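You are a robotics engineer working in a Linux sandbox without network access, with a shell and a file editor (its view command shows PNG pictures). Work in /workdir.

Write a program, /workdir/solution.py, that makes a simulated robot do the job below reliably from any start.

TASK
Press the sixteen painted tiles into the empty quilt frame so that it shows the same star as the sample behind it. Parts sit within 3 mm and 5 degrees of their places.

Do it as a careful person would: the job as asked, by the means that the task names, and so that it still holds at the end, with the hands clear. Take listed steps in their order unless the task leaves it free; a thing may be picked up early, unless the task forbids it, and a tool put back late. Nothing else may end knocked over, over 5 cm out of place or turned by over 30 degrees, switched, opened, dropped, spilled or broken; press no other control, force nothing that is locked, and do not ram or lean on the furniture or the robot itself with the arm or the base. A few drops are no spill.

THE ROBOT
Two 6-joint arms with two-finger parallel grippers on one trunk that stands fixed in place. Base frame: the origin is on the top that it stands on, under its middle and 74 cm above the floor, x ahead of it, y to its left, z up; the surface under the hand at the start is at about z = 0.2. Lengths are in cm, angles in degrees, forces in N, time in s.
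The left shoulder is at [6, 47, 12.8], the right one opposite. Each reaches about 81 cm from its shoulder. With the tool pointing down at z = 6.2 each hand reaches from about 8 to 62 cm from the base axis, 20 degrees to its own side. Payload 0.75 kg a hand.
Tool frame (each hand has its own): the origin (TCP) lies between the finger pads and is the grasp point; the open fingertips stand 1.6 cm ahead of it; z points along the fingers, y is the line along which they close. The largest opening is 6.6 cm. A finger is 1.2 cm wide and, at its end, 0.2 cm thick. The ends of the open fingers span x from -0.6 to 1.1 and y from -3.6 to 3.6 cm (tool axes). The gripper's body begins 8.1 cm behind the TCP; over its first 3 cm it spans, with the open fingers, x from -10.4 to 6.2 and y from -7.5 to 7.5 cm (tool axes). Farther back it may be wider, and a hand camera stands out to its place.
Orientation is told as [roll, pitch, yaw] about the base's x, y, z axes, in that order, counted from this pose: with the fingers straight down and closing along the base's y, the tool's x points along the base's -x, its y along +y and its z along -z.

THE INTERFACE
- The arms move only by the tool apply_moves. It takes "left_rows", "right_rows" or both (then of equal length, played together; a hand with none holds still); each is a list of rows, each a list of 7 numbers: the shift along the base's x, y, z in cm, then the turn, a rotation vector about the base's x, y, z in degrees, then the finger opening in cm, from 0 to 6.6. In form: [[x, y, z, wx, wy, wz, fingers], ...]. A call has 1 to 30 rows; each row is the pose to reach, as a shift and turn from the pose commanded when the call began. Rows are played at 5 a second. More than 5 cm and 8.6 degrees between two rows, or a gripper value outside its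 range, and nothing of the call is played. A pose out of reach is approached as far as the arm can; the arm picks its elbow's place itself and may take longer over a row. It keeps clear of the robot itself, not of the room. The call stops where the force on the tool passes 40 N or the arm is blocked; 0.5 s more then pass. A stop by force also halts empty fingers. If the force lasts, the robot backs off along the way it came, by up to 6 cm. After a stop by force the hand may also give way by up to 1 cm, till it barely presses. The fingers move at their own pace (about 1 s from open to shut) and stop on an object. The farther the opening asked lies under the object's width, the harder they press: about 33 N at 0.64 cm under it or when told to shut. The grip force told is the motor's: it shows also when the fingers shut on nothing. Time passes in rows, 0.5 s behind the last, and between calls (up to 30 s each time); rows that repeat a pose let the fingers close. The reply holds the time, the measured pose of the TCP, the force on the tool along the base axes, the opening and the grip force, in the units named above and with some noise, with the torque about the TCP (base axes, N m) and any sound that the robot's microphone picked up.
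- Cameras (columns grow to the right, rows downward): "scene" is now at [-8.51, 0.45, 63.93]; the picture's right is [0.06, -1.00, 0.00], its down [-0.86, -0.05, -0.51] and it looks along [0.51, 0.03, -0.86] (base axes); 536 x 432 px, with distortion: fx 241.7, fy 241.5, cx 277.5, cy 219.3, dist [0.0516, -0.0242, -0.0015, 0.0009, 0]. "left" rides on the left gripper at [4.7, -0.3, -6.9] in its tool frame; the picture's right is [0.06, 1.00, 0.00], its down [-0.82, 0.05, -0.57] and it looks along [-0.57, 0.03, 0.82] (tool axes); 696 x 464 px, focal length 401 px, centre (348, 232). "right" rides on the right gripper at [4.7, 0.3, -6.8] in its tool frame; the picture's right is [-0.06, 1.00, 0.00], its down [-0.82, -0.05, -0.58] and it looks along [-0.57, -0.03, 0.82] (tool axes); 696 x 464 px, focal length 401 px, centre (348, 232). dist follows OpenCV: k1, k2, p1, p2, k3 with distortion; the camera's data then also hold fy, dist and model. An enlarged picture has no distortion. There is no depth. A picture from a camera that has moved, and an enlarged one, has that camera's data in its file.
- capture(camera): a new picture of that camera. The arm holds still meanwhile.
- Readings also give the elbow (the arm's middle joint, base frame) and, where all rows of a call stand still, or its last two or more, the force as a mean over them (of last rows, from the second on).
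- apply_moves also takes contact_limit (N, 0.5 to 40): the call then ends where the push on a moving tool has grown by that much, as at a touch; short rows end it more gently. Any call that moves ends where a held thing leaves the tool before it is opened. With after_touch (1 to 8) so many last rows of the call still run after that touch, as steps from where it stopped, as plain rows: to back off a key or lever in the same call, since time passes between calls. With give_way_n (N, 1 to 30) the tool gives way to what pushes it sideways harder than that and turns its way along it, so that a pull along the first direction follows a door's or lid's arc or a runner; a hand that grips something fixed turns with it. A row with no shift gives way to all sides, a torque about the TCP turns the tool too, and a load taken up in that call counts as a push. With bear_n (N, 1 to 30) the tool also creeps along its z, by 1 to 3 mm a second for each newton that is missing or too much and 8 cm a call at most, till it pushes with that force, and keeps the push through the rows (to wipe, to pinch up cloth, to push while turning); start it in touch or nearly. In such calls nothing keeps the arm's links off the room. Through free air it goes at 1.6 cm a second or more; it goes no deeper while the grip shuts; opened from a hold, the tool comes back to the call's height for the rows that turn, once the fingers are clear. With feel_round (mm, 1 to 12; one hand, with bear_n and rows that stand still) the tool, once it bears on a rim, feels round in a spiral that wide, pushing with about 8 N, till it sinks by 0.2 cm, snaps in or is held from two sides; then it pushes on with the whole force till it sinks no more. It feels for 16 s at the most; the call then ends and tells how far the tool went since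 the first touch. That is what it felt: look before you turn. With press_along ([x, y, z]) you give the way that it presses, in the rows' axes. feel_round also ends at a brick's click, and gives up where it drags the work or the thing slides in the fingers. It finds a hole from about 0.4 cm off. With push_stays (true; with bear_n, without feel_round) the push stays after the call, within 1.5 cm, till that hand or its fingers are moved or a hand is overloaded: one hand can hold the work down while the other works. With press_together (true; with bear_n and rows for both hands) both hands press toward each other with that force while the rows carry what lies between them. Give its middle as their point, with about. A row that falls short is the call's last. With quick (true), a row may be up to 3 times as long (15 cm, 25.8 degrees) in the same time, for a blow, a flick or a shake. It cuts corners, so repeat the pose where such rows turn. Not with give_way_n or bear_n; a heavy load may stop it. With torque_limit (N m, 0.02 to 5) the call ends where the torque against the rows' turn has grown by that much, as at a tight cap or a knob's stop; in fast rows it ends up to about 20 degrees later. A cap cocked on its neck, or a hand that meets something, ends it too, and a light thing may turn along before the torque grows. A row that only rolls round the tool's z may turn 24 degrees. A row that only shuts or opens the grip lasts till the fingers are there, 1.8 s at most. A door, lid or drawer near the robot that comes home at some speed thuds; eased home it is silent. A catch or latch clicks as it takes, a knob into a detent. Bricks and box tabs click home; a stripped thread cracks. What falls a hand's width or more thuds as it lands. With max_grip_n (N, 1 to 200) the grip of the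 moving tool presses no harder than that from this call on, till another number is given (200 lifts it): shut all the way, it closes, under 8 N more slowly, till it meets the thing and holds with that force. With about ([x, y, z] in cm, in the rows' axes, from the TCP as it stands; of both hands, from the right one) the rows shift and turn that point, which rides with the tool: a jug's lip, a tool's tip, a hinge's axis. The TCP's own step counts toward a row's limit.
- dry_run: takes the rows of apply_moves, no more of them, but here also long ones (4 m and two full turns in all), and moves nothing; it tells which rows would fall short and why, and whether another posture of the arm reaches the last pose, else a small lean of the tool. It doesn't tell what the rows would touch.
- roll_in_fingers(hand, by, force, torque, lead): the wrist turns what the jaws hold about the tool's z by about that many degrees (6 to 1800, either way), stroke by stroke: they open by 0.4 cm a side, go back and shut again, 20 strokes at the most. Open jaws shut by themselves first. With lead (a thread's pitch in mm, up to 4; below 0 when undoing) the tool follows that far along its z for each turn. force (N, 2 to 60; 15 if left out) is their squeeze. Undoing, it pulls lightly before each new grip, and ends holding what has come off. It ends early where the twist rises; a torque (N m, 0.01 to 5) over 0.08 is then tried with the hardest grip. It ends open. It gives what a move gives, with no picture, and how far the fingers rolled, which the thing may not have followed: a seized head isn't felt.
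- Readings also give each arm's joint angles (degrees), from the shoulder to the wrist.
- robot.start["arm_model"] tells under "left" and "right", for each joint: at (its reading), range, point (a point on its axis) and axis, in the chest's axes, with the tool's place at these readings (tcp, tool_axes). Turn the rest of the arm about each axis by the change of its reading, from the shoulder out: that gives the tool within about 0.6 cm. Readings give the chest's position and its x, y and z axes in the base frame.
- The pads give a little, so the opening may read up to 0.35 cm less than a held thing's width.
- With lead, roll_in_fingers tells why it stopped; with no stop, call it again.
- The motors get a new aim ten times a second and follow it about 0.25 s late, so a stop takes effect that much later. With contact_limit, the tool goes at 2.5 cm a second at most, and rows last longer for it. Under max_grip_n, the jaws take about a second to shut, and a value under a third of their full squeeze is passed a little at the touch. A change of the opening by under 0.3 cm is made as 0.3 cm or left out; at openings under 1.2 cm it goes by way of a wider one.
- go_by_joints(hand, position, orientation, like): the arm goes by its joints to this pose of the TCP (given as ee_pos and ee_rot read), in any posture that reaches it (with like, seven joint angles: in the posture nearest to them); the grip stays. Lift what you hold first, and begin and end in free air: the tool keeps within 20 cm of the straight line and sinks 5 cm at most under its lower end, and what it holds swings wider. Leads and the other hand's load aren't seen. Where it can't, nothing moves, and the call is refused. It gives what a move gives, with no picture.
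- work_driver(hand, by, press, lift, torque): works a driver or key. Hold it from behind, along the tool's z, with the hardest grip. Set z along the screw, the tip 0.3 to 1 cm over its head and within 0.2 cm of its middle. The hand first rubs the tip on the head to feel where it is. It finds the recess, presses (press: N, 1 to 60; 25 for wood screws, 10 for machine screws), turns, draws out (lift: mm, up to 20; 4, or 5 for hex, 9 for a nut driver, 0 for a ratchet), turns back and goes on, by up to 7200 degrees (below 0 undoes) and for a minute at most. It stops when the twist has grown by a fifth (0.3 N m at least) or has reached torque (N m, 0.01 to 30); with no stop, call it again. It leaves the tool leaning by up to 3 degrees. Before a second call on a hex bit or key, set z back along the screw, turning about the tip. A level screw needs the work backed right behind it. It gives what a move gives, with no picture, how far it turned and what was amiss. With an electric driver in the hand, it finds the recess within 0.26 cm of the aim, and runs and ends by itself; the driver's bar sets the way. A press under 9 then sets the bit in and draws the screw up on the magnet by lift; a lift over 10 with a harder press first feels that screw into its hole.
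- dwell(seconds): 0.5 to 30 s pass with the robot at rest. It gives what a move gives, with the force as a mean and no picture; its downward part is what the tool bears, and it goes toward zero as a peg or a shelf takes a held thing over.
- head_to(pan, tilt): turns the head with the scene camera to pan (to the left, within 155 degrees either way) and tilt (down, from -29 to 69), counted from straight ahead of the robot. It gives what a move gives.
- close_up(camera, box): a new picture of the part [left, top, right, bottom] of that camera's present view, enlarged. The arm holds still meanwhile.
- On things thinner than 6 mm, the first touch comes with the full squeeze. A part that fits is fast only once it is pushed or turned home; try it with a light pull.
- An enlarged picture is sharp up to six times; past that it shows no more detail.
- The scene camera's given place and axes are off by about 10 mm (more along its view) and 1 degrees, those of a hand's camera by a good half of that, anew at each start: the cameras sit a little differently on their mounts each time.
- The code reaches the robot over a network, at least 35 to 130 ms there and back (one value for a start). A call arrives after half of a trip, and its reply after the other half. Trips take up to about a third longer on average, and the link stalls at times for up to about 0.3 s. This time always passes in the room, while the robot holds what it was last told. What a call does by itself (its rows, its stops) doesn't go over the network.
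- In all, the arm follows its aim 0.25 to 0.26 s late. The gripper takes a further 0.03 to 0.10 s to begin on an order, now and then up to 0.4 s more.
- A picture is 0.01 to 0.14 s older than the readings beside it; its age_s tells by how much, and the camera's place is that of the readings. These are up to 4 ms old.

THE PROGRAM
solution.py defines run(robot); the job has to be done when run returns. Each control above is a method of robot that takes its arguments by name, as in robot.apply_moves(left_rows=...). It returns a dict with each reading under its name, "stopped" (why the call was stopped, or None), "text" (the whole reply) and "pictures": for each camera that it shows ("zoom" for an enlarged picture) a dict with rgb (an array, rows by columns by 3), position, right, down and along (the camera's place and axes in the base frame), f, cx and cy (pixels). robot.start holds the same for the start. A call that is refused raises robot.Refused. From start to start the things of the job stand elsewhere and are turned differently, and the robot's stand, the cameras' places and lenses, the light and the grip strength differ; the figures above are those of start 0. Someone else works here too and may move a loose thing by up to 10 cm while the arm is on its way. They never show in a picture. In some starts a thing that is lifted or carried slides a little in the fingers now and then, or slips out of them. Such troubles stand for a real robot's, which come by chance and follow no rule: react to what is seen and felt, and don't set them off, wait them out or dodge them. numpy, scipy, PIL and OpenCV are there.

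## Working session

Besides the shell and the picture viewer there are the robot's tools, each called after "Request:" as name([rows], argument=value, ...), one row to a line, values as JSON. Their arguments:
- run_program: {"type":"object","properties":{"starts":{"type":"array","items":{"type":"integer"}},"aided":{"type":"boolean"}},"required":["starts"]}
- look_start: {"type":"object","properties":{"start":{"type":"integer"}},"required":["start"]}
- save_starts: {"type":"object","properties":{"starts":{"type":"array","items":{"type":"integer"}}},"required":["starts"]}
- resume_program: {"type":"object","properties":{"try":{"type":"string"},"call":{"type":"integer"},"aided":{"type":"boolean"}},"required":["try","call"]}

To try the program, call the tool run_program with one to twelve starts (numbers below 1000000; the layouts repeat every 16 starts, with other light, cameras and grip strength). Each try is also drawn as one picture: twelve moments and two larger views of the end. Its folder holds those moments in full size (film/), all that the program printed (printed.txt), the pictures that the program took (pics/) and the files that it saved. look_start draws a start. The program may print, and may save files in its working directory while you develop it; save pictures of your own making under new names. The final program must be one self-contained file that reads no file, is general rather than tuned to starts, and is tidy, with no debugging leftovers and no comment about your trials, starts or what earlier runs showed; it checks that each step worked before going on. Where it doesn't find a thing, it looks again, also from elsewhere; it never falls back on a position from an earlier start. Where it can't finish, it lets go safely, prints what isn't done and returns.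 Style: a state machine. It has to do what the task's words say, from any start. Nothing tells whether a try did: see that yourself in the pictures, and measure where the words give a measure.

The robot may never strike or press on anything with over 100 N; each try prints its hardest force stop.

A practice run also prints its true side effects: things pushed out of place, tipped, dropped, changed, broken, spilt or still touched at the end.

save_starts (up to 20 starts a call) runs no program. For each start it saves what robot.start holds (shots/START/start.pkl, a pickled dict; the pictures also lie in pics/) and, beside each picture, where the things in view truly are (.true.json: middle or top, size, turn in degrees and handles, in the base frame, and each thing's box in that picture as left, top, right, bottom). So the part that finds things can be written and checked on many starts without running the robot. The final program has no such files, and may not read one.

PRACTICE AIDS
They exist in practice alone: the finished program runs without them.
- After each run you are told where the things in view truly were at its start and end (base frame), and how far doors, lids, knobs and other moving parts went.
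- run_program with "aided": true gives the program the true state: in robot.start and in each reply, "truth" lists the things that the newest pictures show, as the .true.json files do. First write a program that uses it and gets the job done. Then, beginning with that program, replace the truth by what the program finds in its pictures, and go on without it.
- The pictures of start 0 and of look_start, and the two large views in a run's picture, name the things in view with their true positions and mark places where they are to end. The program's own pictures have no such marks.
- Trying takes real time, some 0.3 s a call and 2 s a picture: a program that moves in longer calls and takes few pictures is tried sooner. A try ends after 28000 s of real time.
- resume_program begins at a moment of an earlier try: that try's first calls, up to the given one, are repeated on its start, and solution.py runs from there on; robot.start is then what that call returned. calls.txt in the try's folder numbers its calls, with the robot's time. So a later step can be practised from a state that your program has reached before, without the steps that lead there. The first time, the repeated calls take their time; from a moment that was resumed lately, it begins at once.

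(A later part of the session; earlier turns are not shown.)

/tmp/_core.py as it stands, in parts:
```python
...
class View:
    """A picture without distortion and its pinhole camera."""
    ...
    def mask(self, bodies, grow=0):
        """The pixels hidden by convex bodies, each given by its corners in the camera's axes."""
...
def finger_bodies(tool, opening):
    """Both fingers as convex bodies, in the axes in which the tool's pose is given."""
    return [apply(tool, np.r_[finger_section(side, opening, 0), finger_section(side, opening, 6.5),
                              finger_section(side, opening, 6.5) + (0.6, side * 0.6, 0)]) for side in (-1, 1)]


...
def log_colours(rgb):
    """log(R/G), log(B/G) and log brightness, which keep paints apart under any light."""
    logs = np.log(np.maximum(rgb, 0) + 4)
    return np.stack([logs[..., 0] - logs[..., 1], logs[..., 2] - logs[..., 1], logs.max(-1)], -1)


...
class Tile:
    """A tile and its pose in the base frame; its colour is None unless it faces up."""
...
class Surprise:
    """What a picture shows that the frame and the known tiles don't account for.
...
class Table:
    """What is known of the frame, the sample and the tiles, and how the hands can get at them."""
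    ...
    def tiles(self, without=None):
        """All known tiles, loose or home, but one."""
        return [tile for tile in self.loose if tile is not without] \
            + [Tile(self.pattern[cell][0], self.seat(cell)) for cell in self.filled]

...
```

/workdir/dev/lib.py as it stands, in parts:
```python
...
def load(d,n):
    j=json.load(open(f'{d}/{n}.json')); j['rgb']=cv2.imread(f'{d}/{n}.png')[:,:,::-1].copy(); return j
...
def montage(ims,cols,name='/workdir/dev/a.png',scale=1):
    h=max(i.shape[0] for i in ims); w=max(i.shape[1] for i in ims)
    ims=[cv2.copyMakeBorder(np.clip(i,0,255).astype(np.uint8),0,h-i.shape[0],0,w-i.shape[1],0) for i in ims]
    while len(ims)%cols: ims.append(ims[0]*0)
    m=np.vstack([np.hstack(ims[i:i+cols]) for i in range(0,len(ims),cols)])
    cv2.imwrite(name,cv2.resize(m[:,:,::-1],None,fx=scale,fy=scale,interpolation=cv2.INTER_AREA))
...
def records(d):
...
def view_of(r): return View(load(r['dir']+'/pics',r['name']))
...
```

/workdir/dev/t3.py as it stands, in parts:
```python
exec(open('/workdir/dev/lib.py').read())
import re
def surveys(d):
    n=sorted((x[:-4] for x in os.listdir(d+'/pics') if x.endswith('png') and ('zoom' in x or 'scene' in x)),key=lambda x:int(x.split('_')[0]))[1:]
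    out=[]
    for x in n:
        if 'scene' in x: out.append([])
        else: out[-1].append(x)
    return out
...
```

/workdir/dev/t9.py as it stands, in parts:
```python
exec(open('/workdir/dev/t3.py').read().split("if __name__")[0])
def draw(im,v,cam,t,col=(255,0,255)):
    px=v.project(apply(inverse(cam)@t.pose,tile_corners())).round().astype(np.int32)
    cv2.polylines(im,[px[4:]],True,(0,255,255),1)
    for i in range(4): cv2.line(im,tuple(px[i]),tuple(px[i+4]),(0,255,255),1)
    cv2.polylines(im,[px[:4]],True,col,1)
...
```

Request:
run_program(starts=[33,35,40,42,44,46])

```text
start 33: the program ran to its end; ended at 1355 s after 778 calls; force stops 0; side effects: none; picture: runs/018_start33/film.png
truly, at the start (base frame, cm): green and cream tile middle [17.9, 23.8, 1.0], turned -99.0 degrees; green and cream tile middle [9.5, -32.5, 1.0], turned -118.0 degrees; green and cream tile middle [46.4, 27.1, 1.0], turned 97.0 degrees; green and cream tile middle [26.1, 31.0, 1.0], turned 91.0 degrees; red and cream tile middle [20.0, -30.4, 1.0], turned -17.0 degrees; red and cream tile middle [45.8, -14.9, 1.0], turned 32.0 degrees; red and cream tile middle [19.5, 32.0, 1.0], turned -84.0 degrees; red and cream tile middle [26.8, 23.3, 1.0], turned -175.0 degrees; red and cream tile middle [34.2, 31.0, 1.0], turned 80.0 degrees; red and cream tile middle [34.9, 22.7, 1.0], turned -100.0 degrees; red and cream tile middle [33.6, -36.5, 1.0], turned 161.0 degrees; red and cream tile middle [34.9, -17.6, 1.0], turned 44.0 degrees; blue and yellow tile middle [27.6, -29.5, 1.0], turned 92.0 degrees; blue and yellow tile middle [33.3, 44.7, 1.0], turned -126.0 degrees; blue and yellow tile middle [42.1, -26.2, 1.0], turned -105.0 degrees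; blue and yellow tile middle [19.1, -15.8, 1.0], turned 72.0 degrees
truly, at the end (base frame, cm): green and cream tile middle [40.6, 12.5, 1.9], turned 180.0 degrees; green and cream tile middle [40.6, -6.5, 1.9], turned 90.0 degrees; green and cream tile middle [21.5, 12.5, 1.9], turned -90.0 degrees; green and cream tile middle [21.5, -6.6, 1.9], turned 0.0 degrees; red and cream tile middle [34.2, -6.6, 1.9], turned -180.0 degrees; red and cream tile middle [27.8, -6.6, 1.9], turned -91.0 degrees; red and cream tile middle [27.8, 12.5, 1.9], turned 0.0 degrees; red and cream tile middle [34.2, 12.6, 1.9], turned 90.0 degrees; red and cream tile middle [40.6, 6.2, 1.9], turned -90.0 degrees; red and cream tile middle [21.5, 6.2, 1.9], turned -180.0 degrees; red and cream tile middle [21.5, -0.2, 1.9], turned 90.0 degrees; red and cream tile middle [40.6, -0.2, 1.9], turned 0.0 degrees; blue and yellow tile middle [27.8, -0.2, 1.9], turned -91.0 degrees; blue and yellow tile middle [27.8, 6.2, 1.9], turned 180.0 degrees; blue and yellow tile middle [34.2, -0.2, 1.9], turned 0.0 degrees; blue and yellow tile middle [34.2, 6.2, 1.9], turned 90.0 degrees
All sixteen tiles are home and match the sample.

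start 35: the program ran to its end; ended at 1243 s after 720 calls; force stops 0; side effects: none; picture: runs/018_start35/film.png
truly, at the start (base frame, cm): green and cream tile middle [20.0, 20.0, 1.0], turned -87.0 degrees; green and cream tile middle [17.5, -38.0, 1.0], turned -127.0 degrees; green and cream tile middle [43.3, 27.1, 1.0], turned -5.0 degrees; green and cream tile middle [33.0, 27.2, 1.0], turned -90.0 degrees; red and cream tile middle [13.5, -29.8, 1.0], turned -9.0 degrees; red and cream tile middle [45.2, -18.6, 1.0], turned 4.0 degrees; red and cream tile middle [22.4, 26.7, 1.0], turned -97.0 degrees; red and cream tile middle [30.4, 17.7, 1.0], turned -156.0 degrees; red and cream tile middle [33.0, 37.3, 1.0], turned -118.0 degrees; red and cream tile middle [40.6, 18.2, 1.0], turned -167.0 degrees; red and cream tile middle [44.1, -40.3, 1.0], turned 141.0 degrees; red and cream tile middle [38.1, -22.5, 1.0], turned -88.0 degrees; blue and yellow tile middle [27.4, -31.5, 1.0], turned 93.0 degrees; blue and yellow tile middle [24.8, 36.4, 1.0], turned -73.0 degrees; blue and yellow tile middle [38.4, -30.4, 1.0], turned -59.0 degrees; blue and yellow tile middle [13.5, -20.3, 1.0], turned -62.0 degrees
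truly, at the end (base frame, cm): green and cream tile middle [45.6, 7.5, 1.9], turned 180.0 degrees; green and cream tile middle [45.6, -11.5, 1.9], turned 90.0 degrees; green and cream tile middle [26.4, -11.6, 1.9], turned 0.0 degrees; green and cream tile middle [26.4, 7.5, 1.9], turned -90.0 degrees; red and cream tile middle [39.2, -11.5, 1.9], turned 180.0 degrees; red and cream tile middle [26.5, -5.2, 1.9], turned 90.0 degrees; red and cream tile middle [39.2, 7.5, 1.9], turned 90.0 degrees; red and cream tile middle [45.6, 1.1, 1.9], turned -90.0 degrees; red and cream tile middle [26.5, 1.1, 1.9], turned 180.0 degrees; red and cream tile middle [32.8, 7.5, 1.9], turned 0.0 degrees; red and cream tile middle [32.8, -11.5, 1.9], turned -90.0 degrees; red and cream tile middle [45.6, -5.2, 1.9], turned 0.0 degrees; blue and yellow tile middle [32.8, 1.1, 1.9], turned 180.0 degrees; blue and yellow tile middle [39.2, 1.1, 1.9], turned 90.0 degrees; blue and yellow tile middle [32.8, -5.2, 1.9], turned -90.0 degrees; blue and yellow tile middle [39.2, -5.2, 1.9], turned 0.0 degrees
All sixteen tiles are home and match the sample.

start 40: the program ran to its end; ended at 655 s after 340 calls; force stops 0; side effects: none; picture: runs/018_start40/film.png
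truly, at the start (base frame, cm): green and cream tile middle [14.8, 9.0, 1.0], turned -79.0 degrees; green and cream tile middle [20.3, -37.9, 1.0], turned -68.0 degrees; green and cream tile middle [46.3, 28.1, 1.0], turned 107.0 degrees; green and cream tile middle [32.1, 27.1, 1.0], turned -96.0 degrees; red and cream tile middle [16.9, -30.9, 1.0], turned -4.0 degrees; red and cream tile middle [44.0, -18.3, 1.0], turned 4.0 degrees; red and cream tile middle [16.5, 17.6, 1.0], turned -86.0 degrees; red and cream tile middle [29.0, 18.1, 1.0], turned 156.0 degrees; red and cream tile middle [41.8, 39.5, 1.0], turned 14.0 degrees; red and cream tile middle [51.2, 14.3, 1.0], turned -116.0 degrees; red and cream tile middle [36.9, -38.3, 1.0], turned 84.0 degrees; red and cream tile middle [34.4, -21.0, 1.0], turned -72.0 degrees; blue and yellow tile middle [34.6, -28.9, 1.0], turned 89.0 degrees; blue and yellow tile middle [19.6, 30.8, 1.0], turned -39.0 degrees; blue and yellow tile middle [51.9, -26.3, 1.0], turned -67.0 degrees; blue and yellow tile middle [26.5, -25.4, 1.0], turned 88.0 degrees
truly, at the end (base frame, cm): green and cream tile middle [14.8, 9.0, 1.0], turned -79.0 degrees; green and cream tile middle [20.3, -37.9, 1.0], turned -68.0 degrees; green and cream tile middle [46.3, 28.1, 1.0], turned 107.0 degrees; green and cream tile middle [32.1, 27.1, 1.0], turned -96.0 degrees; red and cream tile middle [30.7, -19.7, 2.0], turned 138.0 degrees; red and cream tile middle [34.4, -9.5, 3.2], turned 19.0 degrees; red and cream tile middle [16.5, 17.6, 1.0], turned -86.0 degrees; red and cream tile middle [29.0, 18.1, 1.0], turned 156.0 degrees; red and cream tile middle [41.8, 39.5, 1.0], turned 14.0 degrees; red and cream tile middle [51.2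, 14.3, 1.0], turned -116.0 degrees; red and cream tile middle [36.9, -38.3, 1.0], turned 84.0 degrees; red and cream tile middle [34.9, -21.8, 1.0], turned -66.0 degrees; blue and yellow tile middle [39.2, -5.2, 1.9], turned 0.0 degrees; blue and yellow tile middle [19.6, 30.8, 1.0], turned -39.0 degrees; blue and yellow tile middle [51.9, -26.3, 1.0], turned -67.0 degrees; blue and yellow tile middle [32.8, -5.2, 1.9], turned -91.0 degrees
Not done: no tile is home in row 1 column 1, row 1 column 2, row 1 column 3, row 1 column 4, row 2 column 1, row 2 column 2, row 2 column 4, row 3 column 1, row 3 column 2, row 3 column 4, row 4 column 1, row 4 column 2, row 4 column 3, row 4 column 4 (counted from the far left).

start 42: the program ran to its end; ended at 1474 s after 817 calls; force stops 0; side effects: none; picture: runs/018_start42/film.png
truly, at the start (base frame, cm): green and cream tile middle [19.0, 1.2, 1.0], turned 154.0 degrees; green and cream tile middle [17.3, -36.5, 1.0], turned -88.0 degrees; green and cream tile middle [49.0, 19.2, 1.0], turned 106.0 degrees; green and cream tile middle [32.6, 15.4, 1.0], turned -91.0 degrees; red and cream tile middle [24.0, -42.9, 1.0], turned -14.0 degrees; red and cream tile middle [46.1, -32.7, 1.0], turned 29.0 degrees; red and cream tile middle [21.1, 16.4, 1.0], turned -67.0 degrees; red and cream tile middle [26.5, 4.5, 1.0], turned -163.0 degrees; red and cream tile middle [32.8, 24.1, 1.0], turned -111.0 degrees; red and cream tile middle [45.5, 11.2, 1.0], turned -98.0 degrees; red and cream tile middle [40.1, -49.9, 1.0], turned 157.0 degrees; red and cream tile middle [34.4, -33.5, 1.0], turned -52.0 degrees; blue and yellow tile middle [33.8, -42.6, 1.0], turned 101.0 degrees; blue and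 yellow tile middle [11.7, 18.3, 1.0], turned -75.0 degrees; blue and yellow tile middle [47.8, -42.3, 1.0], turned -95.0 degrees; blue and yellow tile middle [14.2, -28.4, 1.0], turned 108.0 degrees
truly, at the end (base frame, cm): green and cream tile middle [26.5, -21.5, 1.9], turned 0.0 degrees; green and cream tile middle [45.6, -21.6, 1.9], turned 90.0 degrees; green and cream tile middle [26.4, -2.5, 1.9], turned -90.0 degrees; green and cream tile middle [45.5, -2.5, 1.9], turned 180.0 degrees; red and cream tile middle [32.8, -21.6, 1.9], turned -90.0 degrees; red and cream tile middle [26.5, -15.2, 1.9], turned 90.0 degrees; red and cream tile middle [32.8, -2.5, 1.9], turned 0.0 degrees; red and cream tile middle [45.6, -15.2, 1.9], turned 0.0 degrees; red and cream tile middle [39.2, -2.5, 1.9], turned 90.0 degrees; red and cream tile middle [26.4, -8.9, 1.9], turned 180.0 degrees; red and cream tile middle [45.6, -8.8, 1.9], turned -90.0 degrees; red and cream tile middle [39.2, -21.5, 1.9], turned 180.0 degrees; blue and yellow tile middle [39.1, -8.9, 1.9], turned 90.0 degrees; blue and yellow tile middle [32.8, -8.8, 1.9], turned 180.0 degrees; blue and yellow tile middle [32.8, -15.2, 1.9], turned -90.0 degrees; blue and yellow tile middle [39.2, -15.2, 1.9], turned 0.0 degrees
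All sixteen tiles are home and match the sample.

start 44: the program ran to its end; ended at 1594 s after 888 calls; force stops 1, the hardest at 40 N; side effects: none; picture: runs/018_start44/film.png
truly, at the start (base frame, cm): green and cream tile middle [13.7, 24.8, 1.0], turned -69.0 degrees; green and cream tile middle [14.6, -34.9, 1.0], turned -71.0 degrees; green and cream tile middle [44.4, 25.8, 1.0], turned -58.0 degrees; green and cream tile middle [34.9, 31.6, 1.0], turned -128.0 degrees; red and cream tile middle [12.1, -20.1, 1.0], turned -27.0 degrees; red and cream tile middle [39.2, -16.4, 1.0], turned -18.0 degrees; red and cream tile middle [24.3, 31.8, 1.0], turned -110.0 degrees; red and cream tile middle [23.7, 19.6, 1.0], turned 158.0 degrees; red and cream tile middle [32.2, 42.0, 1.0], turned -86.0 degrees; red and cream tile middle [33.7, 23.8, 1.0], turned -104.0 degrees; red and cream tile middle [20.9, -26.9, 1.0], turned 180.0 degrees; red and cream tile middle [26.7, -13.3, 1.0], turned -86.0 degrees; blue and yellow tile middle [28.0, -20.4, 1.0], turned 89.0 degrees; blue and yellow tile middle [20.0, 42.4, 1.0], turned -61.0 degrees; blue and yellow tile middle [31.5, -28.1, 1.0], turned -151.0 degrees; blue and yellow tile middle [12.4, -11.8, 1.0], turned 111.0 degrees
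truly, at the end (base frame, cm): green and cream tile middle [21.5, -6.6, 1.9], turned 0.0 degrees; green and cream tile middle [40.6, -6.5, 1.9], turned 90.0 degrees; green and cream tile middle [21.5, 12.5, 1.9], turned -90.0 degrees; green and cream tile middle [40.6, 12.6, 1.9], turned -180.0 degrees; red and cream tile middle [40.6, -0.2, 1.9], turned 0.0 degrees; red and cream tile middle [21.4, -0.2, 1.9], turned 90.0 degrees; red and cream tile middle [27.8, 12.5, 1.9], turned 0.0 degrees; red and cream tile middle [40.6, 6.1, 1.9], turned -90.0 degrees; red and cream tile middle [21.4, 6.2, 1.9], turned -180.0 degrees; red and cream tile middle [34.2, 12.5, 1.9], turned 90.0 degrees; red and cream tile middle [27.8, -6.6, 1.9], turned -90.0 degrees; red and cream tile middle [34.2, -6.5, 1.9], turned 180.0 degrees; blue and yellow tile middle [34.2, -0.2, 1.9], turned 0.0 degrees; blue and yellow tile middle [27.8, 6.2, 1.9], turned -180.0 degrees; blue and yellow tile middle [27.8, -0.2, 1.9], turned -90.0 degrees; blue and yellow tile middle [34.2, 6.2, 1.9], turned 90.0 degrees
All sixteen tiles are home and match the sample.

start 46: the program ran to its end; ended at 1376 s after 743 calls; force stops 0; side effects: none; picture: runs/018_start46/film.png
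truly, at the start (base frame, cm): green and cream tile middle [11.7, 21.0, 1.0], turned -121.0 degrees; green and cream tile middle [9.0, -32.3, 1.0], turned 174.0 degrees; green and cream tile middle [35.4, 33.2, 1.0], turned 93.0 degrees; green and cream tile middle [21.5, 22.9, 1.0], turned -87.0 degrees; red and cream tile middle [12.6, -22.4, 1.0], turned -16.0 degrees; red and cream tile middle [43.1, -19.1, 1.0], turned 20.0 degrees; red and cream tile middle [12.7, 31.7, 1.0], turned -110.0 degrees; red and cream tile middle [28.1, 24.2, 1.0], turned -180.0 degrees; red and cream tile middle [34.7, 42.1, 1.0], turned -107.0 degrees; red and cream tile middle [38.5, 22.9, 1.0], turned -104.0 degrees; red and cream tile middle [22.4, -34.1, 1.0], turned 137.0 degrees; red and cream tile middle [30.8, -17.3, 1.0], turned -70.0 degrees; blue and yellow tile middle [28.1, -25.9, 1.0], turned 96.0 degrees; blue and yellow tile middle [21.4, 36.1, 1.0], turned -81.0 degrees; blue and yellow tile middle [39.4, -29.2, 1.0], turned -56.0 degrees; blue and yellow tile middle [10.4, -6.4, 1.0], turned 95.0 degrees
truly, at the end (base frame, cm): green and cream tile middle [21.5, 12.5, 1.9], turned -90.0 degrees; green and cream tile middle [40.6, -6.6, 1.9], turned 90.0 degrees; green and cream tile middle [21.4, -6.5, 1.9], turned 0.0 degrees; green and cream tile middle [40.6, 12.5, 1.9], turned 180.0 degrees; red and cream tile middle [21.5, -0.2, 1.9], turned 90.0 degrees; red and cream tile middle [34.2, -6.6, 1.9], turned -180.0 degrees; red and cream tile middle [21.5, 6.1, 1.9], turned -180.0 degrees; red and cream tile middle [40.6, 6.1, 1.9], turned -90.0 degrees; red and cream tile middle [34.2, 12.5, 1.9], turned 90.0 degrees; red and cream tile middle [27.9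, 12.5, 1.9], turned 0.0 degrees; red and cream tile middle [40.5, -0.2, 1.9], turned 0.0 degrees; red and cream tile middle [27.8, -6.5, 1.9], turned -90.0 degrees; blue and yellow tile middle [27.8, -0.2, 1.9], turned -90.0 degrees; blue and yellow tile middle [34.2, 6.1, 1.9], turned 90.0 degrees; blue and yellow tile middle [34.2, -0.2, 1.9], turned 0.0 degrees; blue and yellow tile middle [27.9, 6.1, 1.9], turned 180.0 degrees
All sixteen tiles are home and match the sample.
```

```bash
cd /workdir; for s in 33 35 42 44 46; do echo == $s; grep -E "^TOSS|stray |^NUDGE|PUSH|job.*None|again|STOPPED|REFUSED|DRY|INTERRUPTED [^t]" runs/018_start$s/trace.txt | cut -c1-170; done
```

```text
== 33
TOSS red [ 26.45 -15.08   7.58] 48
  stray [ 25.57 -12.07   1.9 ] -> red [ 26.77 -12.78   2.11] slope 6 low -0.05 sup 1.00
TOSS red [ 42.27 -12.43   8.29] 39
  stray [ 52.3  -14.23   1.9 ] -> None [ 53.19 -14.53   0.01] slope 180 low -0.00 sup 1.00
  job right None [ 53.19 -14.53   0.01] slope 180  -> [ 40.81 -33.47   2.26] lean 149 effort 1.6+1.3 cpu 0.1
  again [-0.16 -0.02  0.2  -0.1   0.01 -0.1 ]
  again [-0.09  0.08 -0.32 -0.01  0.   -0.01]
  stray [ 40.81 -33.47   2.26] -> None [ 40.69 -33.25   2.31] slope 90 low -0.00 sup 1.00
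  job right None [ 40.69 -33.25   2.31] slope 90 PUSH -> [ 36.31 -30.84   2.31] lean 90 effort 0.0+0.0 cpu 0.0
NUDGE t=302 call=164
TOSS blue [25.83  6.38  9.19] 19
  stray [24.54  7.54  1.9 ] -> blue [23.94  7.56  3.42] slope 3 low 1.39 sup 0.98
TOSS green [38.29 14.55  8.57] 25
  stray [39.29 19.49  1.9 ] -> green [39.86 20.6   2.7 ] slope 26 low -0.01 sup 1.00
TOSS red [35.99 20.62  8.07] 26
TOSS red [25.3  16.52  9.47] 21
  stray [37.12 23.15  1.9 ] -> None [37.79 23.42  0.  ] slope 180 low 0.00 sup 1.00
  job left None [37.79 23.42  0.  ] slope 180  -> [37.47 23.19  2.26] lean 149 effort 0.0+1.3 cpu 0.2
  again [ 0.    0.   -0.39  0.05 -0.02 -0.08]
  again [-0.32 -0.03  0.6  -0.01  0.   -0.05]
  stray [37.47 23.19  2.26] -> None [37.27 23.46  2.3 ] slope 90 low 0.00 sup 1.00
  job left None [37.27 23.46  2.3 ] slope 90 PUSH -> [34.81 27.82  2.3 ] lean 90 effort 0.0+0.0 cpu 0.0
NUDGE t=954 call=546
TOSS green [26.06 17.8   8.83] 54
  stray [22.31 15.09  1.9 ] -> green [21.5  13.58  3.84] slope 23 low 0.85 sup 0.87
== 35
TOSS red [ 41.06 -26.38   9.93] 34
  stray [ 39.55 -25.04   1.9 ] -> red [ 40.15 -25.36   2.83] slope 30 low 0.03 sup 1.00
TOSS blue [ 27.2  -27.65   9.23] 54
  stray [ 39.7  -24.98   1.9 ] -> red [ 40.47 -25.3    2.83] slope 30 low 0.04 sup 1.00
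TOSS blue [ 28.53 -17.09  10.31] 31
  stray [ 27.53 -19.23   1.9 ] -> None [ 28.08 -19.35   0.05] slope 180 low 0.05 sup 1.00
  job right None [ 28.08 -19.35   0.05] slope 180  -> [ 28.   -20.07   2.26] lean 149 effort 0.0+1.3 cpu 0.2
  again [-0.15 -0.15 -0.39 -0.03 -0.01 -0.1 ]
  again [ 0.1   0.    0.93  0.01 -0.02  0.01]
  stray [ 28.   -20.07   2.26] -> None [ 28.08 -20.23   2.36] slope 89 low 0.00 sup 1.00
  job right None [ 28.08 -20.23   2.36] slope 89 PUSH -> [ 28.08 -25.23   2.36] lean 89 effort 0.0+0.0 cpu 0.0
NUDGE t=490 call=275
TOSS red [32.26 35.62  9.59] 25
TOSS red [32.13  9.51  7.54] 41
  stray [29.39  9.74  1.9 ] -> red [28.68  8.03  3.59] slope 2 low 1.58 sup 0.51
TOSS green [28.91 18.82  8.6 ] 41
  stray [32.99 16.06  1.9 ] -> green [34.08 15.98  2.95] slope 22 low 0.06 sup 0.98
TOSS blue [28.96 23.54 10.38] 38
== 42
TOSS red [ 35.15 -30.3    9.26] 33
  stray [ 30.6  -26.61   1.9 ] -> None [ 30.66 -26.56   0.91] slope 177 low 0.71 sup 1.00
  job right None [ 30.66 -26.56   0.91] slope 177  -> [ 34.93 -33.     2.26] lean 149 effort 0.7+1.3 cpu 0.1
  again [ 0.03  0.09 -1.67 -0.04  0.01 -0.26]
  again [-0.01 -0.11  0.55 -0.04  0.02  0.01]
  stray [ 30.57 -26.9    1.9 ] -> None [ 30.71 -26.8    0.73] slope 176 low 0.53 sup 1.00
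  job right None [ 30.71 -26.8    0.73] slope 176  -> [ 34.93 -33.     2.26] lean 149 effort 1.9+1.3 cpu 0.1
  again [ 0.22  0.2  -3.82 -0.18 -0.03 -0.35]
  again [ 0.12  0.1   0.4  -0.06 -0.02 -0.  ]
  stray [ 34.93 -33.     2.26] -> None [ 35.88 -32.8    0.02] slope 180 low 0.01 sup 1.00
  job right None [ 35.88 -32.8    0.02] slope 180  -> [ 34.93 -33.     2.26] lean 149 effort 0.8+1.3 cpu 0.1
  again [ 0.03 -0.09  0.02  0.    0.04 -0.14]
  again [ 0.09 -0.16 -0.11 -0.01  0.06 -0.01]
  stray [ 34.93 -33.     2.26] -> None [ 35.06 -32.82   2.3 ] slope 90 low 0.00 sup 1.00
  job right None [ 35.06 -32.82   2.3 ] slope 90 PUSH -> [ 30.06 -32.83   2.3 ] lean 90 effort 0.0+0.0 cpu 0.0
NUDGE t=322 call=175
TOSS green [21.21 -5.84  9.  ] 38
TOSS blue [ 37.72 -24.45   8.02] 47
TOSS red [ 40.77 -43.87   9.62] 54
TOSS green [ 25.1  -32.28   7.53] 27
TOSS red [34.4  15.01  9.91] 29
TOSS green [43.93 -0.37 10.03] 12
  stray [47.37 -5.22  1.9 ] -> None [47.13 -4.82  0.38] slope 173 low -0.00 sup 1.00
  job right None [47.13 -4.82  0.38] slope 173 PUSH -> [43.6  -8.35  0.38] lean 164 effort 8.3+1.1 cpu 0.1
NUDGE t=1284 call=724
  stray [46.51 -8.39  1.9 ] -> None [44.08 -7.58  2.74] slope 178 low 2.61 sup 1.00
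  job right None [44.08 -7.58  2.74] slope 178  -> [40.81 12.47  2.26] lean 149 effort 0.0+1.3 cpu 0.4
  again [-0.11 -0.09  0.72 -0.06 -0.06 -0.28]
  again [-0.08  0.01  0.09 -0.06  0.01 -0.  ]
  stray [40.81 12.47  2.26] -> None [40.63 12.56  2.3 ] slope 90 low -0.00 sup 1.00
  job left None [40.63 12.56  2.3 ] slope 90 PUSH -> [36.34  9.99  2.3 ] lean 90 effort 0.0+0.0 cpu 0.0
NUDGE t=1372 call=762
== 44
TOSS red [ 37.11 -15.36   9.28] 39
  stray [ 45.5  -20.45   1.9 ] -> None [ 46.61 -20.31   1.41] slope 175 low 1.14 sup 1.00
  job right None [ 46.61 -20.31   1.41] slope 175  -> [ 40.   -20.07   2.26] lean 149 effort 1.5+1.3 cpu 0.0
  again [ 0.43  0.14 -6.83  0.22  0.41  0.73]
  job right None [ 47.03 -20.63   0.72] slope 175  -> [ 40.   -20.07   2.26] lean 149 effort 2.3+1.3 cpu 0.1
  again [ 0.46 -0.06 -0.25 -0.02 -0.14  0.09]
  again [ 0.02  0.12 -2.45 -0.02 -0.09 -0.01]
  stray [ 40.   -20.07   2.26] -> None [ 40.   -19.62   2.44] slope 89 low 0.00 sup 1.00
  job right None [ 40.   -19.62   2.44] slope 89 PUSH -> [ 40.32 -24.61   2.44] lean 89 effort 0.0+0.0 cpu 0.0
NUDGE t=162 call=86
TOSS blue [26.   -2.03  9.59] 29
  stray [27.55 -1.18  1.9 ] -> None
TOSS red [30.51 32.15 10.25] 45
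  stray [27.57 -1.14  1.9 ] -> None
  stray [27.58 -1.17  1.9 ] -> None
TOSS blue [ 28.81 -13.76   8.2 ] 37
  stray [ 27.35 -15.9    1.9 ] -> None [ 26.87 -14.79   2.48] slope 91 low 0.13 sup 1.00
  stray [ 26.87 -14.79   2.48] -> None [ 26.91 -14.36   2.93] slope 76 low 0.00 sup 1.00
  stray [ 26.91 -14.36   2.93] -> None [ 27.2  -16.67   2.34] slope 89 low -0.00 sup 1.00
  stray [27.57 -1.2   1.9 ] -> None
  job right None [ 27.2  -16.67   2.34] slope 89 PUSH -> [ 26.63 -11.7    2.34] lean 89 effort 0.0+0.0 cpu 0.0
NUDGE t=784 call=436
  stray [ 25.94 -13.79   1.9 ] -> blue [ 26.13 -14.24   2.65] slope 25 low -0.05 sup 0.98
  stray [27.64 -1.17  1.9 ] -> None
   STOPPED stopped in row 5 (right hand): the force on the tool passed its limit at 40 N (the readings are from after the stop); the commanded pose is now the measured on
   INTERRUPTED stopped in row 5 (right hand): the force on the tool passed its limit at 40 N (the readings are from after the stop); the commanded pose is now the measure
TOSS red [ 14.69 -17.59   8.2 ] 50
  stray [28.64  4.19  1.9 ] -> None [27.47  4.34  2.74] slope 94 low 0.11 sup 1.00
  job left None [27.47  4.34  2.74] slope 94 PUSH -> [32.47  4.34  2.74] lean 94 effort 0.0+0.0 cpu 0.0
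NUDGE t=971 call=538
  stray [31.22  4.47  1.9 ] -> blue [30.28  4.48  3.58] slope 0 low 1.67 sup 1.00
TOSS red [ 25.45 -12.56   8.36] 42
  stray [ 24.2  -19.22   1.9 ] -> None [ 24.62 -19.39   0.  ] slope 180 low 0.00 sup 1.00
  job right None [ 24.62 -19.39   0.  ] slope 180  -> [ 27.53 -20.19   2.26] lean 149 effort 1.3+1.3 cpu 0.2
  again [ 0.18  0.13 -1.1   0.03  0.04 -0.06]
  again [ 0.32  0.34  0.01  0.03 -0.04 -0.03]
  stray [ 27.53 -20.19   2.26] -> None [ 27.79 -20.36   2.31] slope 90 low 0.00 sup 1.00
  job right None [ 27.79 -20.36   2.31] slope 90 PUSH -> [ 30.39 -24.63   2.31] lean 90 effort 0.0+0.0 cpu 0.0
NUDGE t=1136 call=631
TOSS red [  9.07 -12.15   9.24] 31
   DRY left hand would fall short: row 1 (row 1: the arm would meet the robot's body; short by 1.3 cm and 0.0 degrees; no clear posture reaches the last pose
== 46
   STOPPED stopped in row 10 (right hand): the held thing left the tool; the commanded pose is now the measured one
   INTERRUPTED stopped in row 10 (right hand): the held thing left the tool; the commanded pose is now the measured one
  stray [39.57 -2.89  1.9 ] -> red [40.23 -4.51  4.01] slope 23 low 1.03 sup 0.93
   DRY right hand would fall short: row 1 (row 1: the arm would meet the robot's body; short by 3.1 cm and 2.0 degrees; no clear posture reaches the last pos
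TOSS red [35.3  31.08  9.97] 44
  stray [32.52 29.34  1.9 ] -> red [32.86 29.87  2.8 ] slope 28 low 0.04 sup 0.98
TOSS green [31.23 19.86  8.94] 41
  stray [32.92 22.5   1.9 ] -> None [33.51 22.8   0.01] slope 180 low -0.00 sup 1.00
  job left None [33.51 22.8   0.01] slope 180  -> [36.53 23.19  2.26] lean 149 effort 0.0+1.3 cpu 0.2
  again [ 0.14 -0.03 -0.33 -0.02 -0.09 -0.19]
  again [-0.07 -0.05  0.19 -0.02 -0.03 -0.  ]
  stray [36.53 23.19  2.26] -> None [36.64 23.19  2.35] slope 89 low 0.00 sup 1.00
  job left None [36.64 23.19  2.35] slope 89 PUSH -> [39.12 27.54  2.35] lean 89 effort 0.0+0.0 cpu 0.0
NUDGE t=839 call=466
   DRY right hand would fall short: row 1 (row 1: the arm would meet the robot's body; short by 4.7 cm and 2.0 degrees; no clear posture reaches the last pos
   DRY right hand would fall short: row 1 (row 1: the arm would meet the robot's body; short by 3.8 cm and 1.0 degrees; no clear posture reaches the last pos
   DRY right hand would fall short: row 1 (row 1: the arm would meet the robot's body; short by 3.6 cm and 1.0 degrees; no clear posture reaches the last pos
   DRY right hand would fall short: row 1 (row 1: the arm would meet the robot's body; short by 4.1 cm and 1.0 degrees; no clear posture reaches the last pos
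   DRY right hand would fall short: row 1 (row 1: the arm would meet the robot's body; short by 4.8 cm and 2.0 degrees; no clear posture reaches the last pos
   DRY right hand would fall short: row 1 (row 1: the arm would meet the robot's body; short by 4.6 cm and 1.0 degrees; no clear posture reaches the last pos
TOSS green [ 16.45 -11.27   8.48] 37
  stray [ 12.47 -13.79   1.9 ] -> None [ 12.78 -13.93  -0.  ] slope 180 low -0.00 sup 1.00
  job right None [ 12.78 -13.93  -0.  ] slope 180  -> [ 12.53 -14.19   2.26] lean 149 effort 0.0+1.3 cpu 0.5
  again [ 0.16 -0.13  0.15  0.01 -0.04 -0.06]
  again [ 0.13  0.16 -0.07 -0.04 -0.01 -0.04]
  stray [ 12.53 -14.19   2.26] -> None [ 12.71 -14.3    2.36] slope 89 low -0.00 sup 1.00
  job right None [ 12.71 -14.3    2.36] slope 89 PUSH -> [ 15.16 -18.66   2.36] lean 89 effort 0.2+0.0 cpu 0.0
NUDGE t=1271 call=689
```

```bash
cd /workdir; grep -vE "^     |loose" runs/018_start40/trace.txt | sed -n '18,140p' | cut -c1-190
```

```text
  tiles 2 0.99 [ 0.1   0.33  0.06 -0.    0.04  0.01] z=1.90
CARRY t=97 call=49
  held True [ 0.34 -0.54  0.11 -0.03 -0.05  0.13] 4.51
  frame True 1.0 196 [ 0.11 -0.01 -0.02  0.05  0.02 -0.01]
INSERT t=111 call=53
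RELEASE t=123 call=59
  frame True 1.0 247 [-0.01  0.06  0.03 -0.01 -0.01  0.02]
  tiles 1 0.98 [-0.    0.24 -0.05 -0.04 -0.05 -0.01] z=2.78
  lies [-0.    0.24 -0.05 -0.04 -0.05 -0.01]
PRESS t=128 call=63
PLAN t=139 call=70
  job right red [ 17.13 -30.18   1.91] slope 0  -> (1, 3) lean 0 effort 0.0+0.0 cpu 0.7
APPROACH t=139 call=70
  tiles 1 0.99 [-0.15 -0.15 -0.05 -0.08 -0.06  0.04] z=1.94
GRIP t=149 call=74
  tiles 1 0.98 [-0.07 -0.2   0.07  0.05  0.    0.03] z=1.97
TOSS red [ 32.   -17.57   9.67] 48
RECOVER t=173 call=86
SURVEY t=174 call=87
  filled 1 rechecked set() strays [array([ 32.06, -17.96])]
PLAN t=181 call=93
INSPECT t=181 call=93
  stray [ 32.06 -17.96   1.9 ] -> red [ 30.55 -18.55   2.91] slope 34 low 0.04 sup 1.00
PLAN t=187 call=95
  job right blue [ 26.73 -24.7    1.9 ] slope 0  -> (2, 2) lean 0 effort 0.0+0.0 cpu 0.7
APPROACH t=187 call=95
  tiles 2 0.84 [-0.62 -0.05 -0.09 -0.04  0.02 -0.01] z=1.89
GRIP t=193 call=98
  tiles 2 0.87 [-0.29 -0.02 -0.01  0.02  0.01  0.05] z=1.94
CARRY t=201 call=104
  held True [-0.34  0.41  0.09  0.01  0.16  0.04] 4.51
  frame True 1.0 108 [-0.04 -0.08  0.01  0.01 -0.02  0.01]
INSERT t=212 call=108
RELEASE t=224 call=114
  frame True 1.0 166 [-0.27  0.05  0.1  -0.06 -0.07 -0.13]
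  tiles 1 0.95 [ 0.05  0.03  0.04 -0.01 -0.05 -0.04] z=2.75
  lies [ 0.05  0.03  0.04 -0.01 -0.05 -0.04]
PRESS t=229 call=118
PLAN t=240 call=125
  job right red [ 44.33 -17.65   1.92] slope 0  -> (2, 3) lean 0 effort 0.0+0.0 cpu 0.7
APPROACH t=240 call=125
  tiles 1 0.92 [-0.45 -0.48 -0.19 -0.06 -0.05  0.13] z=2.04
GRIP t=252 call=129
  tiles 1 0.98 [-0.2   0.05  0.09  0.02 -0.   -0.07] z=1.97
TOSS red [ 36.33 -12.78  10.  ] 30
RECOVER t=274 call=142
SURVEY t=275 call=143
  filled 2 rechecked set() strays [array([34.9 , -7.47]), array([ 32.08, -17.86])]
PLAN t=282 call=149
INSPECT t=282 call=149
  frame True 0.88 294 [ 0.11 -0.02  0.02  0.02  0.05  0.1 ]
  stray [34.9  -7.47  1.9 ] -> None [35.17 -8.65  1.37] slope 180 low 1.36 sup 1.00
PLAN t=288 call=151
INSPECT t=288 call=151
  frame True 0.93 142 [-0.08 -0.06  0.02 -0.01  0.06  0.01]
  stray [ 32.08 -17.86   1.9 ] -> red [ 30.56 -18.74   2.68] slope 18 low 0.17 sup 0.76
PLAN t=293 call=153
  job right None [35.17 -8.65  1.37] slope 180  -> [ 22.81 -20.53   2.26] lean 149 effort 0.0+1.3 cpu 0.1
APPROACH t=293 call=153
  frame True 0.94 118 [-0.19 -0.13  0.01 -0.05  0.05  0.01]
  again [ 0.94 -1.52  1.08  0.09  0.52 -0.89]
GRIP t=300 call=156
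  again False
SURVEY t=303 call=159
  filled 2 rechecked set() strays [array([35.06, -7.52])]
PLAN t=316 call=168
INSPECT t=316 call=168
  frame True 0.86 288 [-0.02  0.02 -0.02  0.03 -0.02  0.01]
  stray [35.06 -7.52  1.9 ] -> None [35.13 -8.7   1.44] slope 180 low 1.43 sup 1.00
PLAN t=325 call=171
  job right None [35.13 -8.7   1.44] slope 180  -> [ 22.81 -20.53   2.26] lean 149 effort 6.0+1.3 cpu 0.2
APPROACH t=325 call=171
  frame True 0.92 116 [-0.24 -0.16 -0.05 -0.02  0.02  0.02]
  again [ 1.57  0.59 -0.24 -0.47  0.1  -0.86]
GRIP t=332 call=174
  again False
SURVEY t=336 call=177
  filled 2 rechecked set() strays [array([35.2 , -8.06]), array([ 32.09, -17.91])]
PLAN t=345 call=184
INSPECT t=345 call=184
  frame True 0.87 282 [-0.01  0.05 -0.06 -0.   -0.   -0.01]
  stray [35.2  -8.06  1.9 ] -> None [35.02 -8.63  1.54] slope 180 low 1.54 sup 1.00
PLAN t=352 call=186
INSPECT t=352 call=186
  frame True 0.93 138 [-0.06 -0.07 -0.01  0.03  0.05 -0.01]
  stray [ 32.09 -17.91   1.9 ] -> red [ 30.67 -18.64   2.51] slope 27 low -0.23 sup 0.89
PLAN t=357 call=188
  job right None [35.02 -8.63  1.54] slope 180  -> [ 22.81 -20.53   2.26] lean 149 effort 12.0+1.3 cpu 0.2
APPROACH t=357 call=188
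  frame True 0.96 119 [-0.08 -0.05 -0.   -0.04  0.01 -0.03]
  again False
SURVEY t=364 call=190
  filled 2 rechecked set() strays [array([35.45, -8.07]), array([ 32.17, -17.98])]
PLAN t=375 call=198
INSPECT t=375 call=198
  frame True 0.86 279 [-0.04  0.06 -0.    0.   -0.05 -0.  ]
  stray [35.45 -8.07  1.9 ] -> None [35.06 -8.67  1.53] slope 178 low 1.44 sup 1.00
PLAN t=384 call=201
INSPECT t=384 call=201
  stray [ 32.17 -17.98   1.9 ] -> red [ 30.74 -18.65   2.34] slope 22 low -0.30 sup 0.88
PLAN t=389 call=203
  job right None [35.06 -8.67  1.53] slope 178  -> [ 22.81 -20.53   2.26] lean 149 effort 18.0+1.3 cpu 0.2
APPROACH t=389 call=203
  frame True 0.93 111 [-0.22 -0.16  0.06 -0.03  0.03 -0.  ]
  again [ 0.27  0.02 -0.03  0.23  0.36 -0.81]
GRIP t=396 call=206
  again False
SURVEY t=400 call=209
  filled 2 rechecked set() strays [array([34.75, -7.5 ]), array([ 32.04, -17.85])]
PLAN t=408 call=215
INSPECT t=408 call=215
  frame True 0.87 294 [ 0.1  -0.02 -0.01  0.02 -0.01  0.03]
  stray [34.75 -7.5   1.9 ] -> None [35.17 -8.7   1.46] slope 180 low 1.46 sup 1.00
PLAN t=415 call=217
INSPECT t=415 call=217
  frame True 0.95 146 [-0.12 -0.03  0.01  0.01  0.03 -0.08]
  stray [ 32.04 -17.85   1.9 ] -> red [ 30.7 -18.7   2.4] slope 19 low -0.16 sup 0.50
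PLAN t=419 call=219
  job right None [35.17 -8.7   1.46] slope 180  -> [ 22.81 -20.53   2.26] lean 149 effort 24.0+1.3 cpu 0.2
APPROACH t=419 call=219
  frame True 0.94 113 [-0.16 -0.22  0.   -0.01  0.03  0.01]
  again False
SURVEY t=426 call=221
```

```bash
cd /workdir; cat > dev/t11.py <<'E'
exec(open('/workdir/dev/t9.py').read().split("if __name__")[0])
def surprise_of(r,without=True):
    v=view_of(r); T=Table(); T.frame=r['frame']; T.pattern=r['pattern']; T.filled=r['filled']; T.loose=[Tile(c,p) for c,p in r['loose']]
    me=None
    if r['state']!='inspect': me=min(T.loose,key=lambda t:np.linalg.norm(t.pose-r['tile'][1]))
    return v,T,me,Surprise(v,r['camera'],T.frame,T.tiles(me),v.mask(finger_bodies(r['tic'],r['width']),3))
def show(su):
    m=su.maps; o=np.zeros((*m.shape[:2],3),np.uint8)+60
    for k,c in enumerate([(255,0,0),(0,200,0),(0,0,255),(255,255,0),(255,0,255),(255,255,255)]): o[m[...,k]>.5]=c; o[(m[...,k]==0)&(m.min(-1)<0)]=np.array(c)//3
    return o
if __name__=='__main__':
  ims=[];lab=[]
  for d,calls in (('runs/018_start40',(151,156,159)),('runs/018_start44',None)):
    R=[r for r in records(d) if r['kind']=='hand_surprise']
    if calls is None: R=[r for r in R if r['state']=='inspect'][2:5]
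    else: R=[r for r in R if r['call'] in calls]
    for r in R:
        v,T,me,su=surprise_of(r); im=v.rgb.astype(np.uint8).copy(); print(r['call'],r['state'],r['name'])
        if me: draw(im,v,r['camera'],me)
        ims.append(im); lab.append(show(su))
  montage(ims[:3]+lab[:3]+ims[3:]+lab[3:],3,scale=.62)
E
python3 dev/t11.py
```

```text
Traceback (most recent call last):
  File "/workdir/dev/t11.py", line 1, in <module>
    exec(open('/workdir/dev/t9.py').read().split("if __name__")[0])
    ~~~~^^^^^^^^^^^^^^^^^^^^^^^^^^^^^^^^^^^^^^^^^^^^^^^^^^^^^^^^^^^
  File "<string>", line 1
    exec(open('/workdir/dev/t3.py').read().split("
                                                 ^
SyntaxError: unterminated string literal (detected at line 1)
```

View /workdir/dev/a.png

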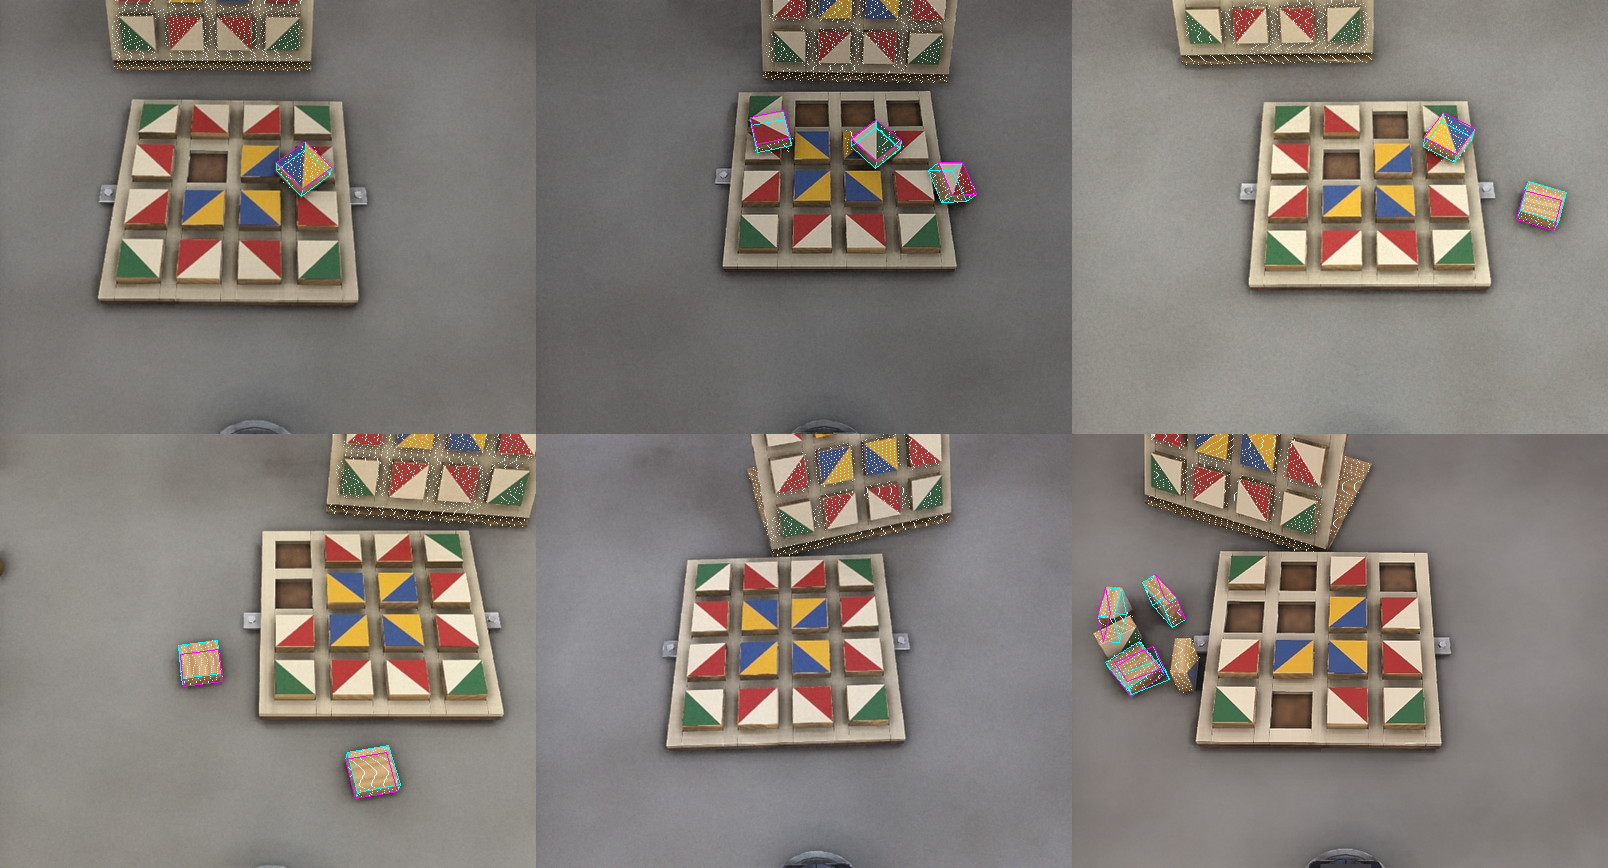

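```bash
cd /workdir; python3 - <<'E'
import re
t3=open('dev/t3.py').read(); t9=open('dev/t9.py').read(); t11=open('dev/t11.py').read()
lib=open('dev/lib.py').read()+"import re\n"+t3[t3.index('def surveys'):t3.index("if __name__==")]+t9[t9.index('def draw'):t9.index("if __name__==")]+t11[t11.index('def surprise_of'):t11.index("if __name__==")]
open('dev/lib.py','w').write(lib)
open('dev/t11.py','w').write("exec(open('/workdir/dev/lib.py').read())\n"+t11[t11.index("if __name__=="):])
E
python3 dev/t11.py
```

```text
151 inspect 181_right
159 grip 190_right
152 inspect 181_left
207 inspect 241_left
337 inspect 379_left
```

View /workdir/dev/a.png

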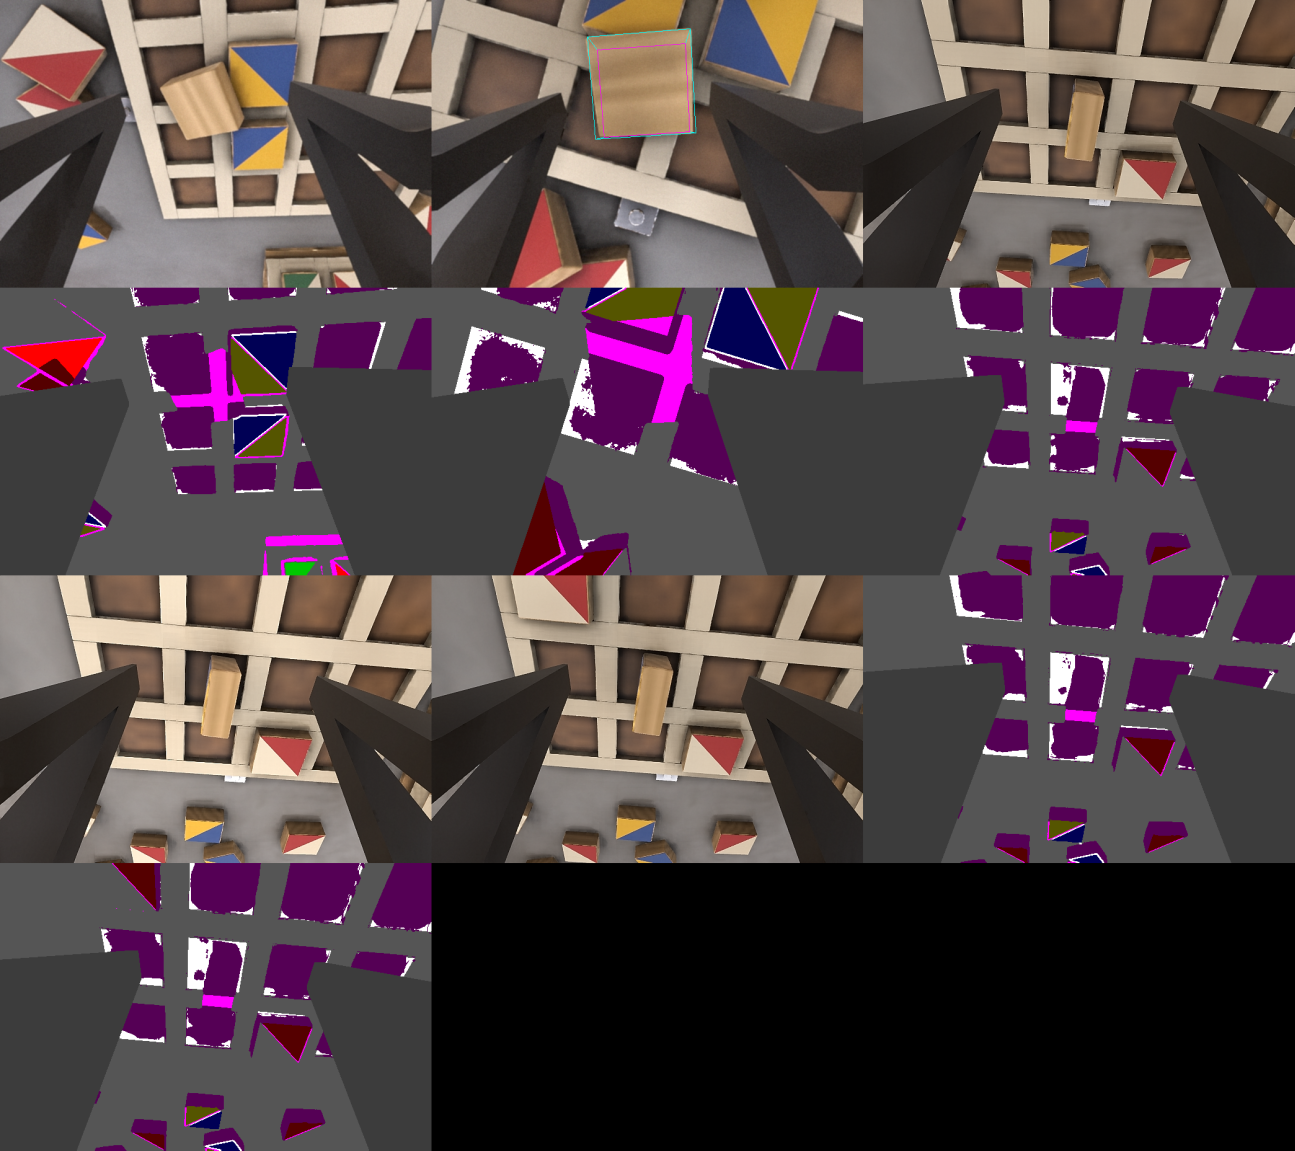

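```bash
cd /workdir; cat > dev/t12.py <<'E'
exec(open('/workdir/dev/lib.py').read())
ims=[]
for d,n in (('runs/018_start40','181_right'),('runs/018_start40','190_right'),('runs/018_start44','241_left'),('runs/018_start40',surveys('runs/018_start40')[-1][0]),('runs/018_start44',surveys('runs/018_start44')[4][0]),('runs/016_start30','708_zoom')):
    v=View(load(d+'/pics',n)); sm=cv2.GaussianBlur(v.rgb,(0,0),1.5); red,blue,light=np.moveaxis(log_colours(sm),-1,0); w=red-blue
    neutral=(abs(w)<.3)&(light>np.log(45)); g=np.percentile(w[neutral],30); h=red+blue; h0=np.median(h[neutral&(w<g+.05)])
    rel=(h-h0)/np.maximum(w-g,.1); warm=(w>g+.27)&(w<g+.8)
    o=cv2.applyColorMap(np.uint8(np.clip((rel+.5)/.8*255,0,255)),cv2.COLORMAP_JET)[:,:,::-1]*warm[...,None]+(~warm[...,None])*v.rgb*.4
    ims.append(o); print(n,round(g,2),round(h0,2),np.histogram(rel[warm],np.arange(-.5,.41,.05))[0]//100)
montage(ims,3,scale=.7)
E
python3 dev/t12.py
```

```text
181_right 0.06 0.05 [  4   3   6  91  47  29  12  10  18  73 129  68  29   8   3   1   0   1]
190_right 0.05 0.05 [  3   3  71 189  33  42  15   8  23  77 102  94  57  27   9   2   0   0]
241_left 0.1 0.02 [  1   1   2  36  23  40  34  14  36 103 134 167  92  24   1   0   0   0]
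365_zoom -0.07 -0.01 [ 2  2  1  4 30 28 20 13 12 25 54 22  2  0  0  0  0  0]
237_zoom -0.01 0.01 [ 3  3  3  9 20 30 22 17 21 43 54 23  2  1  1  1  1  1]
708_zoom 0.06 0.03 [ 3  4  5 23 53 36 22 11 11 19 17  9  1  1  1  1  1  2]
```

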